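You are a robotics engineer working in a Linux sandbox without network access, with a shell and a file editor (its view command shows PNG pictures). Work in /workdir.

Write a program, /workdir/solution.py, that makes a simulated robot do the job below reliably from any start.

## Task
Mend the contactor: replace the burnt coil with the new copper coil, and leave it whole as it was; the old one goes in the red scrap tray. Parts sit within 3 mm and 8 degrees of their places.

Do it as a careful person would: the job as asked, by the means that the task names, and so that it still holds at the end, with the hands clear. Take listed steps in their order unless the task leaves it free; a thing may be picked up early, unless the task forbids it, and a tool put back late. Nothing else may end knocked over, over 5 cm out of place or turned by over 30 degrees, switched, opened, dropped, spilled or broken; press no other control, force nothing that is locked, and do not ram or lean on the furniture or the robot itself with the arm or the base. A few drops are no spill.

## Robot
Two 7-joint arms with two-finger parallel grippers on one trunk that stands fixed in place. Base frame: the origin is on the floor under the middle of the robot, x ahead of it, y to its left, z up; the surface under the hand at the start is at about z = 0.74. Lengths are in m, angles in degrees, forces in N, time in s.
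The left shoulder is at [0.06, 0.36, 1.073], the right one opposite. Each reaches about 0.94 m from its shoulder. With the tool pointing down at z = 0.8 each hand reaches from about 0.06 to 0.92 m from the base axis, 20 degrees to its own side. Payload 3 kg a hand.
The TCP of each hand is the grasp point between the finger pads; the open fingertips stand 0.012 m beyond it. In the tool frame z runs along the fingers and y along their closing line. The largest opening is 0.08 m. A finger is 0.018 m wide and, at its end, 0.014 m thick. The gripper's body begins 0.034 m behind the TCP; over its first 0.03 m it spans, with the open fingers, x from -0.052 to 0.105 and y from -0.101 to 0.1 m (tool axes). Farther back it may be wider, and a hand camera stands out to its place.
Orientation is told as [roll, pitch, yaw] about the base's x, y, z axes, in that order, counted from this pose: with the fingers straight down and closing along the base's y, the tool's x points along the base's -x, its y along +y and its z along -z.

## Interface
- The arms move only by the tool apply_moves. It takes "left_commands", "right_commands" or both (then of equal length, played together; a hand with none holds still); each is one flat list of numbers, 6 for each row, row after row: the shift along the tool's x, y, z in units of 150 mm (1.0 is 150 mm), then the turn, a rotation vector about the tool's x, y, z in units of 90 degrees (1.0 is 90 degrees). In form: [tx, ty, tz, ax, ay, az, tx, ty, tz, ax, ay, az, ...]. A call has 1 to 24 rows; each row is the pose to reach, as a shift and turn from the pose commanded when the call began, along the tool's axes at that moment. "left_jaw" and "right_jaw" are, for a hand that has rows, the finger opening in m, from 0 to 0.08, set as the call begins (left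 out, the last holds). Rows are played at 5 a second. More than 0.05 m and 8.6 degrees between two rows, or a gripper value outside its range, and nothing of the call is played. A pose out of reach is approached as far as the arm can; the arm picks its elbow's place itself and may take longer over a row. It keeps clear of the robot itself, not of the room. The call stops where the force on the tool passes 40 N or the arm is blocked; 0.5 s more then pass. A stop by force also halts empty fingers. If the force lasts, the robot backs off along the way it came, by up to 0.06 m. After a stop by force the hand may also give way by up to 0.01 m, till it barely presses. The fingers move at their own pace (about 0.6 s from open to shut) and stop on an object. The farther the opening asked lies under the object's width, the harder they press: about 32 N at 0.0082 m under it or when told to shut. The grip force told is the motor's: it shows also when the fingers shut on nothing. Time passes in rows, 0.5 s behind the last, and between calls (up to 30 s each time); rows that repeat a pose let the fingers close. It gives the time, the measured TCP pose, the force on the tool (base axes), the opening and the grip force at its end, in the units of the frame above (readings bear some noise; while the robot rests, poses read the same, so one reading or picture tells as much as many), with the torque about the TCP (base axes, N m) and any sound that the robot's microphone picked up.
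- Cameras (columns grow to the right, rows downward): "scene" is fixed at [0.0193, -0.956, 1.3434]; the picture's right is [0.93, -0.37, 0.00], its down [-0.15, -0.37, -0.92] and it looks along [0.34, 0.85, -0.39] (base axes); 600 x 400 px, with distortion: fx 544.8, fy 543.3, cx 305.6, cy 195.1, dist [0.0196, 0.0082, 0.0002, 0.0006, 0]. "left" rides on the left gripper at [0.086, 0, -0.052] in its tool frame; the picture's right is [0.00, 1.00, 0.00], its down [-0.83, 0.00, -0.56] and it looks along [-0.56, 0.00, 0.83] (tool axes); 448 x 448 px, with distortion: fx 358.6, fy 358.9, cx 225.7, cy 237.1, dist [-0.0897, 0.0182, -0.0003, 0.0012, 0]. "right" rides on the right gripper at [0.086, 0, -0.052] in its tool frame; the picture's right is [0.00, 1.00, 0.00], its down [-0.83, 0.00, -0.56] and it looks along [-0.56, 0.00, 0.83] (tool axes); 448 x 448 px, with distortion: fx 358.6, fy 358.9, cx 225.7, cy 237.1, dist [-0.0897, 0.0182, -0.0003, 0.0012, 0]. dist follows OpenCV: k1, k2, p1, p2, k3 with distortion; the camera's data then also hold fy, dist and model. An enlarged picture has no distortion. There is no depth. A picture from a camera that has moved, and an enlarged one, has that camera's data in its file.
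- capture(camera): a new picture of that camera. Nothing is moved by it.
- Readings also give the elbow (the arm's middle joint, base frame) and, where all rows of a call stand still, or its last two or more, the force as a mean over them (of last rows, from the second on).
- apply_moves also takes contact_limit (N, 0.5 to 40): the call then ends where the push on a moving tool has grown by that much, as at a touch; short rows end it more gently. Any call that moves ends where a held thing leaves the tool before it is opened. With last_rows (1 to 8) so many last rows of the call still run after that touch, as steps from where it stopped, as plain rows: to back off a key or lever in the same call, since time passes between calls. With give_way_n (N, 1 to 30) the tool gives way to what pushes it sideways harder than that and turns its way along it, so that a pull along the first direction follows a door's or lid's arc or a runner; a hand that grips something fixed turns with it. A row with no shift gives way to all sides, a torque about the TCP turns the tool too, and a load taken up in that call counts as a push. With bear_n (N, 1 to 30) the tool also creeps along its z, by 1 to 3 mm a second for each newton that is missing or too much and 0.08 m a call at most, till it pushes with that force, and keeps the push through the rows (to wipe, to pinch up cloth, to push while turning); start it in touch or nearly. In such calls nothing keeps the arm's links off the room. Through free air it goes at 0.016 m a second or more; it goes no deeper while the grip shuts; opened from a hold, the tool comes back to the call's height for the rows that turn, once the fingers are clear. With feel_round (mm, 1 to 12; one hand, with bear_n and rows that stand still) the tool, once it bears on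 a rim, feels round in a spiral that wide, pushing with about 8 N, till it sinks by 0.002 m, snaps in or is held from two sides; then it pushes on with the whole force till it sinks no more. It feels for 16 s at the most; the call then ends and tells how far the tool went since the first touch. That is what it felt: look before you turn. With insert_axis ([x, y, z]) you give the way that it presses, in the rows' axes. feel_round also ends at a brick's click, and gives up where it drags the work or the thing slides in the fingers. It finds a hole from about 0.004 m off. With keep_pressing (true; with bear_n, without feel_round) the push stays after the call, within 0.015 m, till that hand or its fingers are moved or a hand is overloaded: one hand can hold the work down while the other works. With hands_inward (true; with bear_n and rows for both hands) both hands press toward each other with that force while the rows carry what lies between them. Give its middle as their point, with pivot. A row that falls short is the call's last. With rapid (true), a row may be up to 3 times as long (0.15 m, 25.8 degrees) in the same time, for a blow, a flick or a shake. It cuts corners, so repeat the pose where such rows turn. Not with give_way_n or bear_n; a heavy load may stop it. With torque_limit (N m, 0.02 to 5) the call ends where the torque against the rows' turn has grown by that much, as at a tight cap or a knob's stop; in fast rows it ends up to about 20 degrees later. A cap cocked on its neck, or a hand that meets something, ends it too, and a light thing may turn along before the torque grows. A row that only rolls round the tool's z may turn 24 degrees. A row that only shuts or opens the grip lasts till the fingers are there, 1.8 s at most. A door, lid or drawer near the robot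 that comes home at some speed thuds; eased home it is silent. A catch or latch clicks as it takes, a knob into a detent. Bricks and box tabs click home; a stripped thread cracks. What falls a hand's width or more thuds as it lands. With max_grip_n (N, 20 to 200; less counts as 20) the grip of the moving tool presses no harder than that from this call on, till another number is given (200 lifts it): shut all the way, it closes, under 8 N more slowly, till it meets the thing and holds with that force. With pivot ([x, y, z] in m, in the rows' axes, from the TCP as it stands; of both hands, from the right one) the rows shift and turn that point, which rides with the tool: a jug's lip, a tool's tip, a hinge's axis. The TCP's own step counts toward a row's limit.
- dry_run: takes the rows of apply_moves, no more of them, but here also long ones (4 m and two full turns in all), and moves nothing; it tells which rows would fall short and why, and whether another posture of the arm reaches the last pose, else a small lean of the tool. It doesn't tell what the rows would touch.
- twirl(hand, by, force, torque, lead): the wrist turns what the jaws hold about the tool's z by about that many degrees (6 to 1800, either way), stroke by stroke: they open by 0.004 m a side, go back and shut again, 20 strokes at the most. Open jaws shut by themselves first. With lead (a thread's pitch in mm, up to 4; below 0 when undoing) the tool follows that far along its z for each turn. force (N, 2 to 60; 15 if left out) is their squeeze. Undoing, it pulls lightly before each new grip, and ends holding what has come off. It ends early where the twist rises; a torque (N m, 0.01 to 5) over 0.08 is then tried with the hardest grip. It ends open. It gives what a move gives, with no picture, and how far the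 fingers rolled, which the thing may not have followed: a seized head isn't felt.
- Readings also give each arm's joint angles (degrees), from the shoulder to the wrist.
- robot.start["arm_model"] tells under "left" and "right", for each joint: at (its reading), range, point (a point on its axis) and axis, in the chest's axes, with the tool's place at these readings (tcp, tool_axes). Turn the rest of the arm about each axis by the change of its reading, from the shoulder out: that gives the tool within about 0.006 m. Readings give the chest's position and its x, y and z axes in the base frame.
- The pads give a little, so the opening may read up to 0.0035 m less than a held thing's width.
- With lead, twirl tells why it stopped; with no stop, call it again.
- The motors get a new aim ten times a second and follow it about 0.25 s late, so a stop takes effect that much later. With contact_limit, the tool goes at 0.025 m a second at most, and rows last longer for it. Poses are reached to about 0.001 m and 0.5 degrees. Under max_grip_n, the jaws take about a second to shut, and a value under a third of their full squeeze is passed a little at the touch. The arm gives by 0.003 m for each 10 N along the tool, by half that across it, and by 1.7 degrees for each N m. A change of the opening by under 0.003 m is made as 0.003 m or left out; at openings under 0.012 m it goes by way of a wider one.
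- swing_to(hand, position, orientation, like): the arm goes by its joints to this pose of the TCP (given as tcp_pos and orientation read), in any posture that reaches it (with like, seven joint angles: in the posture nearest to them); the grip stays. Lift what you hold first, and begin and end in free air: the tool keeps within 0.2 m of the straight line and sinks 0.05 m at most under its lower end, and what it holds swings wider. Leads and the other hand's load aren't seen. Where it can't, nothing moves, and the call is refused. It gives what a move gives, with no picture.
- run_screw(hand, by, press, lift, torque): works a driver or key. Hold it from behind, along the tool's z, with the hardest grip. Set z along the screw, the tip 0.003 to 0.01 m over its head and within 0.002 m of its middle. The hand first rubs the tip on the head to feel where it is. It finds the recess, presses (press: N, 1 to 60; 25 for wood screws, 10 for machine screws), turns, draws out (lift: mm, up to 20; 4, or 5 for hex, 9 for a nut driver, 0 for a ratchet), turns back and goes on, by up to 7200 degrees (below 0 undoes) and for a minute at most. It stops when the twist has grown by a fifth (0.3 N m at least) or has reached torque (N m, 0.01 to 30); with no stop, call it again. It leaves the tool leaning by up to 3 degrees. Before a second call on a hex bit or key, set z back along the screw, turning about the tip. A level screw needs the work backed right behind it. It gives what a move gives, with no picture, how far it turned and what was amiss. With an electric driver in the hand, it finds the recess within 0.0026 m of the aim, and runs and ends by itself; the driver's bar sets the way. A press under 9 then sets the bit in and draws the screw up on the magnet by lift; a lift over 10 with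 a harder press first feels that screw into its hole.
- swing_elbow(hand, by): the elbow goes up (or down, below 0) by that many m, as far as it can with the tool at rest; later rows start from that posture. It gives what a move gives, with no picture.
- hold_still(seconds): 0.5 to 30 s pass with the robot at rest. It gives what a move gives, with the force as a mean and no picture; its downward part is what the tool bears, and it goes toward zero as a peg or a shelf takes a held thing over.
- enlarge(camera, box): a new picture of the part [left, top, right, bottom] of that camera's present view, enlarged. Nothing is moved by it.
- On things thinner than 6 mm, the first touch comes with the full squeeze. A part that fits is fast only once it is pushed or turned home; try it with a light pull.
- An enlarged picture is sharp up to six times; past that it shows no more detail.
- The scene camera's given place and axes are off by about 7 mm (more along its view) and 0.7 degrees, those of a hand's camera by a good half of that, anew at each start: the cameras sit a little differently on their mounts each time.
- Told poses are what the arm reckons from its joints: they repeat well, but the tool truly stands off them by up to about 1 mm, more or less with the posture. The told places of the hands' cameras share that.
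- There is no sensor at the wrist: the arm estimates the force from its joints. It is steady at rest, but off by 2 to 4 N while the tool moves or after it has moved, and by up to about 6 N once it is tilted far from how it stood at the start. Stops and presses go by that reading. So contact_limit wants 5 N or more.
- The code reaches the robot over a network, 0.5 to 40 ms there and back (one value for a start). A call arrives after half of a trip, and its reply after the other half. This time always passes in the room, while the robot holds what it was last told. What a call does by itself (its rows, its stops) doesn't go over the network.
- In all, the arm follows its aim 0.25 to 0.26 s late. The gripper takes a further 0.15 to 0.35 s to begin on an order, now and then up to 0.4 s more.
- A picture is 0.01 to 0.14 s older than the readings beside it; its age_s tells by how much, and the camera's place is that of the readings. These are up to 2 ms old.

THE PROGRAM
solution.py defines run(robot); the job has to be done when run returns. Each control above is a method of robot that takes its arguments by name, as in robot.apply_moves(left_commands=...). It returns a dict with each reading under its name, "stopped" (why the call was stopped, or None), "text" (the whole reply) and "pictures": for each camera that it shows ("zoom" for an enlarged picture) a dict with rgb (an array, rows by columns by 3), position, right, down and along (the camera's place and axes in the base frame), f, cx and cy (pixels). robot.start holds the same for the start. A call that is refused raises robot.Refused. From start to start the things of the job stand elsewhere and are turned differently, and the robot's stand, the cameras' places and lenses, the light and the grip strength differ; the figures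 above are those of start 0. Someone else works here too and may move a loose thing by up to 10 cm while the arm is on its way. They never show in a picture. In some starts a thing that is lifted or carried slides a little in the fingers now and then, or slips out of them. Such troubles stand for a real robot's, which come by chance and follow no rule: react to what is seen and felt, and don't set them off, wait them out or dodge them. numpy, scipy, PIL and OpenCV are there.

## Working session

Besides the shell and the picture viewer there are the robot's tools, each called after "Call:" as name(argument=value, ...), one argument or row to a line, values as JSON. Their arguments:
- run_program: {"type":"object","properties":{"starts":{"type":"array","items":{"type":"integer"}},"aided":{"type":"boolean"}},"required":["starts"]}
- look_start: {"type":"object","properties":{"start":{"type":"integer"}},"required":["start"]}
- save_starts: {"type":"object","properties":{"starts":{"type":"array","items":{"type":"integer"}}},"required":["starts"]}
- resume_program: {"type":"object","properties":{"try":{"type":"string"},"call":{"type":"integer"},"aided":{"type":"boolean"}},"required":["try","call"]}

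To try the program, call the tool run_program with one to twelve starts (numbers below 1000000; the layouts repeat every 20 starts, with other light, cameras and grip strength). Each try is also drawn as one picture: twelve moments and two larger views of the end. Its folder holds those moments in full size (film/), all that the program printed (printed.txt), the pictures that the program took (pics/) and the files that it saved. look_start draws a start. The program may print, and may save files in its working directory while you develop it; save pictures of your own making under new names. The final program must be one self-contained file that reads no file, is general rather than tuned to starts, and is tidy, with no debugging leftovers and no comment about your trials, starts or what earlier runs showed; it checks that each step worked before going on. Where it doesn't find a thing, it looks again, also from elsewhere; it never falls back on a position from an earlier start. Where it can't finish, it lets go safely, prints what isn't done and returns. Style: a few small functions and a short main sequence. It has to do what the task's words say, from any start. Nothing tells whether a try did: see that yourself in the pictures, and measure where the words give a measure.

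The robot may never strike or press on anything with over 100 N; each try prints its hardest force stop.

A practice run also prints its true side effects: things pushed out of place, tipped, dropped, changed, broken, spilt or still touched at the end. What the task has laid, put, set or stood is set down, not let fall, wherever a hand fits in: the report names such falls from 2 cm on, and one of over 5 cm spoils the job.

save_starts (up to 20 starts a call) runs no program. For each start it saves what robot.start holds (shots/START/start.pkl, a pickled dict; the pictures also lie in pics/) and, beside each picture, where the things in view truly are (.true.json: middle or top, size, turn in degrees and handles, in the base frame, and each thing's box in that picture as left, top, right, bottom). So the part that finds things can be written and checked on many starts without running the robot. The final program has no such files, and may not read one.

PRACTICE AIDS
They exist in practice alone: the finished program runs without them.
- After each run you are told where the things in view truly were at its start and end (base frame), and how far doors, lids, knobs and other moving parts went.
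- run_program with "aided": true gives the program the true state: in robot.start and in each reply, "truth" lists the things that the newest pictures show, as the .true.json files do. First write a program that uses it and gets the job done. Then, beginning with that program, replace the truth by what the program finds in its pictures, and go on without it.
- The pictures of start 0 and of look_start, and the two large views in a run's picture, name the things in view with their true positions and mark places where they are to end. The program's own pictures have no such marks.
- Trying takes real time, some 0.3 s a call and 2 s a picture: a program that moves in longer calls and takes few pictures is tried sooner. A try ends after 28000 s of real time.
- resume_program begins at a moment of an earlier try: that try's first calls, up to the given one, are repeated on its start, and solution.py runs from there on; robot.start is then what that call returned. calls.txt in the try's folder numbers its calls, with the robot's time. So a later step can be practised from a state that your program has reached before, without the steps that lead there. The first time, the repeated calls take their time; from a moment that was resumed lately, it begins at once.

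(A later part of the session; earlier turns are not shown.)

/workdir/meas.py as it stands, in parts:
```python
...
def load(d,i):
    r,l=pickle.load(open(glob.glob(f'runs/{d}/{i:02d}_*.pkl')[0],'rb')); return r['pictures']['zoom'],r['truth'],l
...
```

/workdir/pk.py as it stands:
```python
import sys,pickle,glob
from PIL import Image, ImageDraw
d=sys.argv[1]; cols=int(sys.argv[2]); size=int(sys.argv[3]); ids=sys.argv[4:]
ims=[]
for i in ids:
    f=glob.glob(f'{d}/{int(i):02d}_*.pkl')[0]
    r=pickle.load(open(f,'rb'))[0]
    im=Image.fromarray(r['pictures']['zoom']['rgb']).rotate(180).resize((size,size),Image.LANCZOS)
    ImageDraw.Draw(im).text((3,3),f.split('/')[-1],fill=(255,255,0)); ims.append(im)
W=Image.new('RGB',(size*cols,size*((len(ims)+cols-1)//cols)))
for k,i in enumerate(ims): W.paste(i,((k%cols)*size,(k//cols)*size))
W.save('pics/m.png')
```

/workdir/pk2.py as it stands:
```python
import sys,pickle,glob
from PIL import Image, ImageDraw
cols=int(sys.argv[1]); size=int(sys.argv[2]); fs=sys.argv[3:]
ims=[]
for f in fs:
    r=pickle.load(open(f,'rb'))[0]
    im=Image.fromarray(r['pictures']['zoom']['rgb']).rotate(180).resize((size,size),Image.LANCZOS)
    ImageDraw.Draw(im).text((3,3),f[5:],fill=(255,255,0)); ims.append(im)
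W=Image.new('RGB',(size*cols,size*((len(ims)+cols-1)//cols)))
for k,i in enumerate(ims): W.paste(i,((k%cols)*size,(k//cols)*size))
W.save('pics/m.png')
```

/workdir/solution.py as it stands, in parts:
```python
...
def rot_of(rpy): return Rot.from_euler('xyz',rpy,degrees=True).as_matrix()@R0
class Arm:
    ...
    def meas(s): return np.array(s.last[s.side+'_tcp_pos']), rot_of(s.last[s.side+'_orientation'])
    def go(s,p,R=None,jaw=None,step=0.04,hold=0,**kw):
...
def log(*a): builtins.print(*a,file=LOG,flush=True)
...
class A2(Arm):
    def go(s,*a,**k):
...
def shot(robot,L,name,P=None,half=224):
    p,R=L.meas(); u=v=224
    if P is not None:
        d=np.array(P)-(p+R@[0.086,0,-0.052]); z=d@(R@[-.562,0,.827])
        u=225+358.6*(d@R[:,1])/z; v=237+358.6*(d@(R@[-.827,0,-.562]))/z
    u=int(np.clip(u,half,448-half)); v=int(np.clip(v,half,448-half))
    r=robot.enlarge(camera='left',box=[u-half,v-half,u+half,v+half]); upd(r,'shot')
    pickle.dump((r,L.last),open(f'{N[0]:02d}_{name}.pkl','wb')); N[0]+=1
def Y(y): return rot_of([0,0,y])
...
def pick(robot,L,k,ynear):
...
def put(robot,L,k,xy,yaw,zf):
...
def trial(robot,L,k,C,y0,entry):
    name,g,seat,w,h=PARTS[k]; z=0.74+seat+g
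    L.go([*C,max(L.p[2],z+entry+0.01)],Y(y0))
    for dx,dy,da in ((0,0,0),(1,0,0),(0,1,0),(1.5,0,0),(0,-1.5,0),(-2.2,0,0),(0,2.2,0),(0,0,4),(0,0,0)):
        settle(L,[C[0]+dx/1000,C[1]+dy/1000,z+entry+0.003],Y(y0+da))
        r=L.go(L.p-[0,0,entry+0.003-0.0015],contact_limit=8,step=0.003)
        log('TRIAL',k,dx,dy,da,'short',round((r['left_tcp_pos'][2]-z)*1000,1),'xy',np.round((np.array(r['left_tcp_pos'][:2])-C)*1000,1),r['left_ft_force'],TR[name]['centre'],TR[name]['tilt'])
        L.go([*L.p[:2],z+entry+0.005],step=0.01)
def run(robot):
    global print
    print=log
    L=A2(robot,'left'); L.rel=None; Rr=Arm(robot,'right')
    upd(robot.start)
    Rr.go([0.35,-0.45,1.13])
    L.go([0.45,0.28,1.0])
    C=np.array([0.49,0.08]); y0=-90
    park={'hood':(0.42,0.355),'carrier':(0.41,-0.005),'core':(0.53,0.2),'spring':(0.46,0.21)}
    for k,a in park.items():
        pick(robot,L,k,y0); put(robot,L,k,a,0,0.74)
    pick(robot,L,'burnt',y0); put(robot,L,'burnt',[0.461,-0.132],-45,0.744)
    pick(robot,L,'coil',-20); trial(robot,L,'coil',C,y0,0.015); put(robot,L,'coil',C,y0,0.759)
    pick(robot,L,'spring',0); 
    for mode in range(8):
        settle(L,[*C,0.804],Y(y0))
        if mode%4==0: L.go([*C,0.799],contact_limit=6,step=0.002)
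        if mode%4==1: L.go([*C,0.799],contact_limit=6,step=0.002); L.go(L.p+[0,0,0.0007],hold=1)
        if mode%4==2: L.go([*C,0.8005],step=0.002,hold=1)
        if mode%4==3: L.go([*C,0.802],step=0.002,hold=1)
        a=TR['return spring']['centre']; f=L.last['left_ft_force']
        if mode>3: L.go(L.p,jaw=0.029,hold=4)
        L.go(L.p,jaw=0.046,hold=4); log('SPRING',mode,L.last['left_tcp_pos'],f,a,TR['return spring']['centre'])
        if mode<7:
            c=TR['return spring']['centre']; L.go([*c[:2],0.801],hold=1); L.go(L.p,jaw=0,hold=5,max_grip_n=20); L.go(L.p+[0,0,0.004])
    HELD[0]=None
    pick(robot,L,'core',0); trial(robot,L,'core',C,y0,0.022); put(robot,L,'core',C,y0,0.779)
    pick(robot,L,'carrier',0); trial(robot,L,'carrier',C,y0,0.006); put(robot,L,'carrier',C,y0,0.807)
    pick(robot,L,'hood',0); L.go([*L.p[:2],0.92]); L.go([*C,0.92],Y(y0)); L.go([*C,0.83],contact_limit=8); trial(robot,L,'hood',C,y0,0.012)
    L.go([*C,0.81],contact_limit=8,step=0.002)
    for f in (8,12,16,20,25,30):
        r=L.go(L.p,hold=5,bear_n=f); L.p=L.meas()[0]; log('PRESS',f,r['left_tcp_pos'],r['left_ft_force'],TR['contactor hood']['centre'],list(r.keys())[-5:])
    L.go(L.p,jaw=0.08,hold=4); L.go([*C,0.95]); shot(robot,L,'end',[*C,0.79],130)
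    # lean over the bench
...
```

```bash
cd /workdir; python pk.py runs/004_start1 4 400 0 2 8 11 13 16 18 21 23 26 28 31 && cp pics/m.png pics/m1.png; python pk2.py 3 448 runs/005_start0/0[0-2]* runs/005_start9/0[0-2]* runs/005_start12/0[0-2]* && cp pics/m.png pics/m2.png; python - <<'E'
import pickle,pprint
st=pickle.load(open('shots/0/start.pkl','rb'))
pprint.pprint(st['arm_model'])
r,l=pickle.load(open('runs/007_start24/00_survey.pkl','rb'))
pprint.pprint(r['truth']); print(r.keys()); print(r['text']); print({k:v for k,v in r['pictures']['zoom'].items() if k!='rgb'})
E
```

```text
{'left': {'at': [4.81, -20.85, 7.23, 142.05, 3.01, 58.76, 10.07],
          'axis': [[0.0, 0.0, -1.0],
                   [0.0838, 0.9965, 0.0],
                   [0.3546, -0.0298, -0.9345],
                   [0.2004, 0.9787, 0.0448],
                   [-0.8413, 0.1484, 0.5198],
                   [0.1737, 0.9848, -0.0001],
                   [0.0014, -0.0002, 1.0]],
          'point': [[0.06, 0.36, 0.0],
                    [0.06, 0.36, 0.0],
                    [-0.0521, 0.3694, 0.2953],
                    [0.0233, 0.3527, 0.3244],
                    [0.3878, 0.284, 0.1952],
                    [0.3878, 0.284, 0.1952],
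                    [0.4743, 0.2687, 0.0881]],
          'range': [[-164.0, 164.0],
                    [-99.0, 99.0],
                    [-164.0, 164.0],
                    [6.0, 174.0],
                    [-164.0, 164.0],
                    [-33.0, 179.0],
                    [-209.0, 119.0]],
          'slides': [False, False, False, False, False, False, False],
          'tcp': [0.4741, 0.2687, -0.0119],
          'tool_axes': [[-1.0, -0.0011, 0.0014],
                        [-0.0011, 1.0, 0.0002],
                        [-0.0014, 0.0002, -1.0]]},
 'right': {'at': [22.64, -4.42, 4.85, 124.61, 0.44, 59.81, 27.31],
           'axis': [[0.0, 0.0, 1.0],
                    [-0.3849, 0.923, 0.0],
                    [-0.0711, -0.0296, 0.997],
                    [-0.4613, 0.8872, -0.0065],
                    [0.7683, 0.3958, -0.5031],
                    [-0.4579, 0.889, 0.0001],
                    [-0.0003, 0.0, -1.0]],
           'point': [[0.06, -0.36, 0.0],
                     [0.06, -0.36, 0.0],
                     [0.0375, -0.3694, 0.3151],
                     [0.1105, -0.3314, 0.3214],
                     [0.4421, -0.1598, 0.1995],
                     [0.4421, -0.1598, 0.1995],
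                     [0.5203, -0.1195, 0.0925]],
           'range': [[-164.0, 164.0],
                     [-99.0, 99.0],
                     [-164.0, 164.0],
                     [6.0, 174.0],
                     [-164.0, 164.0],
                     [-33.0, 179.0],
                     [-209.0, 119.0]],
           'slides': [False, False, False, False, False, False, False],
           'tcp': [0.5203, -0.1195, -0.0075],
           'tool_axes': [[-1.0, 0.001, 0.0003],
                         [0.001, 1.0, 0.0],
                         [-0.0003, 0.0, -1.0]]}}
[{'centre': [0.392, 0.095, 0.754],
  'foot_top_z': [0.74, 0.768],
  'name': 'copper coil',
  'size': [0.036, 0.04, 0.028],
  'tilt': 0,
  'yaw': -67.0},
 {'centre': [0.49, 0.13, 0.821],
  'foot_top_z': [0.807, 0.835],
  'name': 'blue contact carrier',
  'size': [0.064, 0.03, 0.028],
  'tilt': 0,
  'yaw': -90.0},
 {'centre': [0.49, 0.13, 0.792],
  'foot_top_z': [0.752, 0.832],
  'name': 'contactor hood',
  'size': [0.076, 0.054, 0.08],
  'tilt': 0,
  'yaw': -90.0},
 {'name': 'red scrap tray',
  'size': [0.1, 0.12],
  'top': [0.486, -0.134, 0.744],
  'yaw': -106.0}]
dict_keys(['stopped', 'text', '0.93 times; it has an f, cx and cy of its own', 'truth', 'pictures'])
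0.93 times; it has an f, cx and cy of its own
{'position': array([0.3489, 0.281 , 1.2187]), 'right': array([-2.586e-01,  9.659e-01, -6.000e-04]), 'down': array([0.8929, 0.2394, 0.3814]), 'along': array([ 0.3686,  0.0982, -0.9244]), 'f': 334.1, 'cx': 226.5, 'cy': 237.6, 'age_s': 0.118}
```

View /workdir/pics/m1.png

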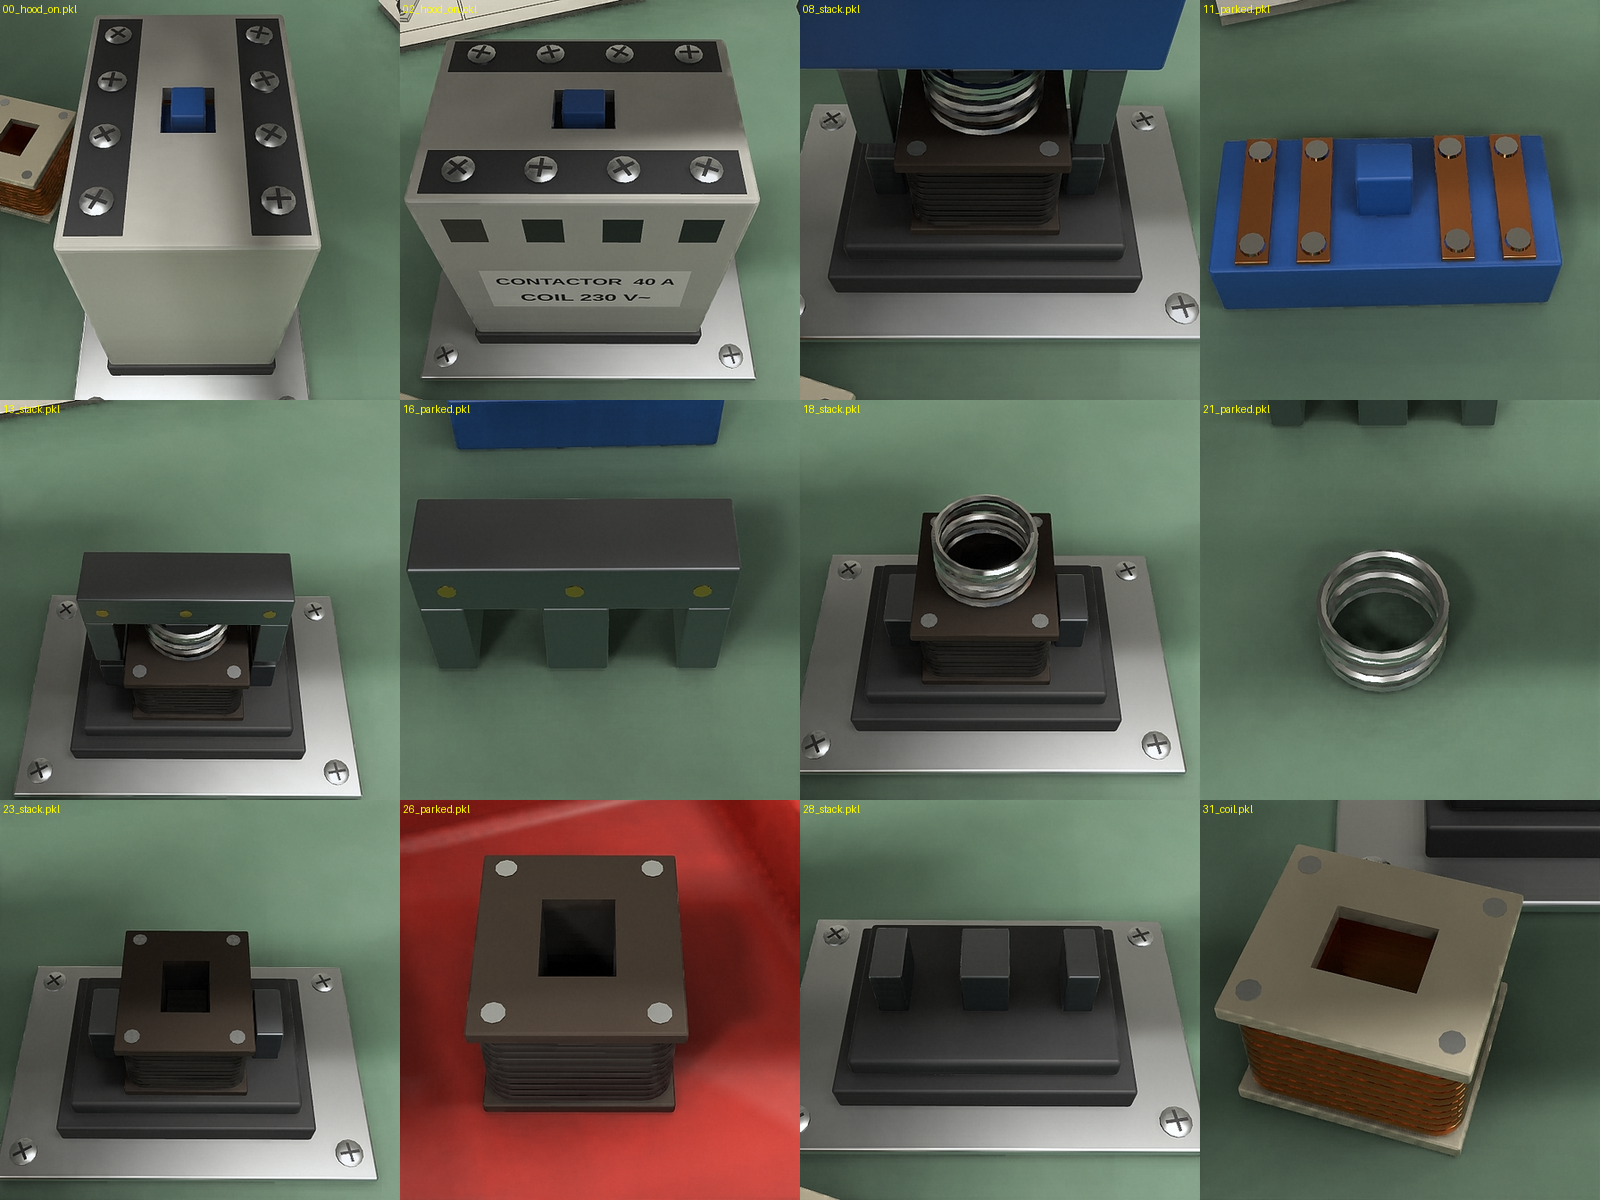

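View /workdir/pics/m2.png

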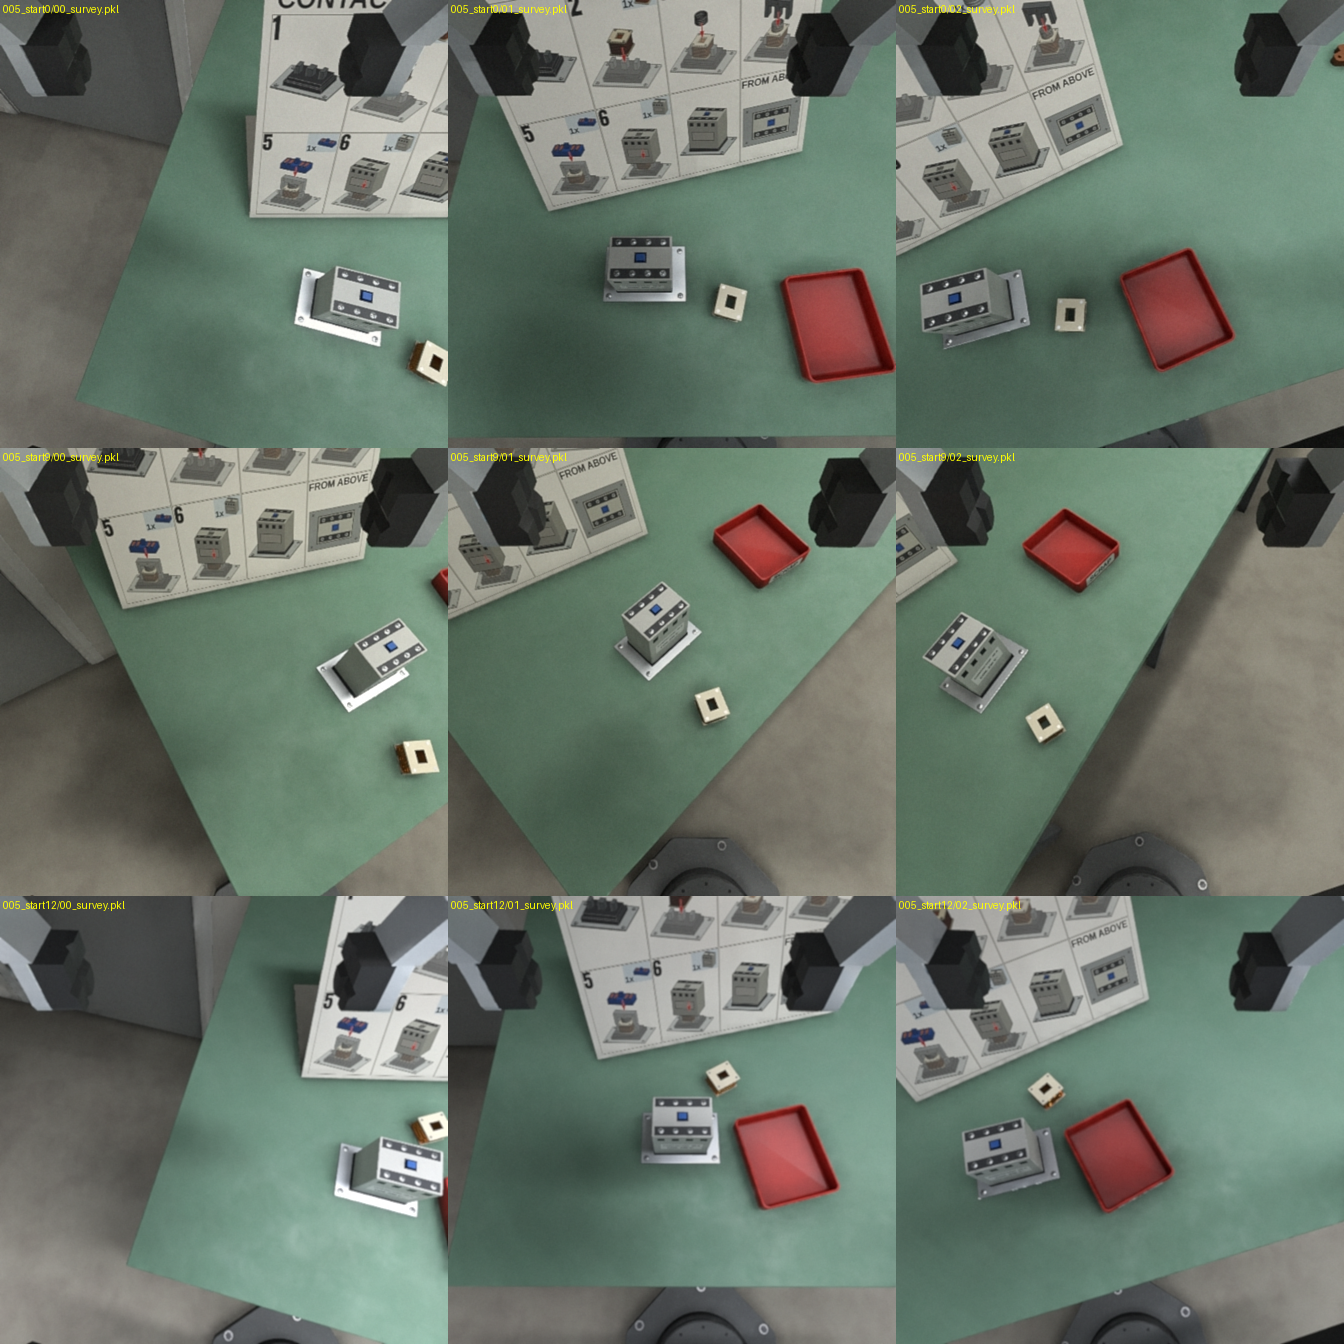

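```bash
cd /workdir; cp solution.py exp8.py; python - <<'E'
s=open('exp8.py').read()
i=s.index("    park={")
s=s[:i]+'''    park={'hood':(0.42,0.355),'carrier':(0.41,-0.005),'core':(0.53,0.2),'spring':(0.46,0.21)}
    for k,a in list(park.items())[:2]:
        pick(robot,L,k,y0); put(robot,L,k,a,0,0.74)
    pick(robot,L,'carrier',0); trial(robot,L,'carrier',C,y0,0.006); put(robot,L,'carrier',C,y0,0.807)
    pick(robot,L,'hood',0); L.go([*L.p[:2],0.92]); L.go([*C,0.92],Y(y0)); L.go([*C,0.83],contact_limit=8); trial(robot,L,'hood',C,y0,0.012)
    L.go([*C,0.81],contact_limit=8,step=0.002)
    for f in (8,12,16,20,25,30):
        r=L.go(L.p,hold=5,bear_n=f); L.p=L.meas()[0]; log('PRESS',f,r['left_tcp_pos'],r['left_ft_force'],TR['contactor hood']['centre'],list(r.keys())[-5:])
    L.go(L.p,jaw=0.08,hold=4); L.go([*C,0.95]); shot(robot,L,'end',[*C,0.79],130)
    # lean over the bench
    for th in (0,30,40,50,60,-45,-55,-65,-75):
        R=rot_of([0,0,-90 if th<0 else -90])@Rot.from_euler('y',th,degrees=True).as_matrix()
        P=[0.45,0.27 if th>0 else 0.36]
        L.go([*P,0.9]); L.go([*P,0.9],R,jaw=0.04); L.go([*P,0.83]); r=L.go([*P,0.74],contact_limit=7)
        log('LEAN',th,'cam z',(R@[0.086,0,-0.052])[2].round(3),r['left_tcp_pos'],r['left_orientation'],r['left_joint angles'])
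        L.go([*P,0.85])
    L.go([*P,0.95])
'''
open('solution.py','w').write(s)
E
```

```text
(no output)
```

Call:
run_program(
  starts=[21,41],
  aided=true,
)

```text
start 21: the program ran to its end; ended at 284 s after 228 calls; force stops 1, the hardest at 40 N; side effects: none; picture: runs/009_start21/film.png
truly, at the start (base frame, m): copper coil middle [0.419, 0.128, 0.754], turned -17.0 degrees; blue contact carrier middle [0.49, 0.08, 0.821], turned -90.0 degrees; contactor hood middle [0.49, 0.08, 0.792], turned -90.0 degrees; red scrap tray top [0.461, -0.132, 0.744], turned -71.0 degrees; red scrap tray middle [0.461, -0.132, 0.755], turned -71.0 degrees; leaflet middle [0.758, 0.086, 0.873], turned -71.0 degrees
truly, at the end (base frame, m): copper coil middle [0.419, 0.128, 0.754], turned -17.0 degrees; blue contact carrier middle [0.49, 0.08, 0.821], turned -90.0 degrees; contactor hood middle [0.49, 0.08, 0.792], turned -90.0 degrees; red scrap tray top [0.461, -0.132, 0.744], turned -71.0 degrees; leaflet middle [0.758, 0.086, 0.873], turned -71.0 degrees

start 41: the program ran to its end; ended at 287 s after 228 calls; force stops 1, the hardest at 40 N; side effects: none; picture: runs/009_start41/film.png
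truly, at the start (base frame, m): copper coil middle [0.419, 0.128, 0.754], turned -17.0 degrees; contactor hood middle [0.49, 0.08, 0.792], turned -90.0 degrees; red scrap tray top [0.461, -0.132, 0.744], turned -71.0 degrees; leaflet middle [0.758, 0.086, 0.873], turned -71.0 degrees; red scrap tray middle [0.461, -0.132, 0.755], turned -71.0 degrees
truly, at the end (base frame, m): copper coil middle [0.419, 0.128, 0.754], turned -17.0 degrees; blue contact carrier middle [0.491, 0.08, 0.821], turned -89.0 degrees; contactor hood middle [0.49, 0.08, 0.792], turned -90.0 degrees; red scrap tray top [0.461, -0.132, 0.744], turned -71.0 degrees; leaflet middle [0.758, 0.086, 0.873], turned -71.0 degrees
```

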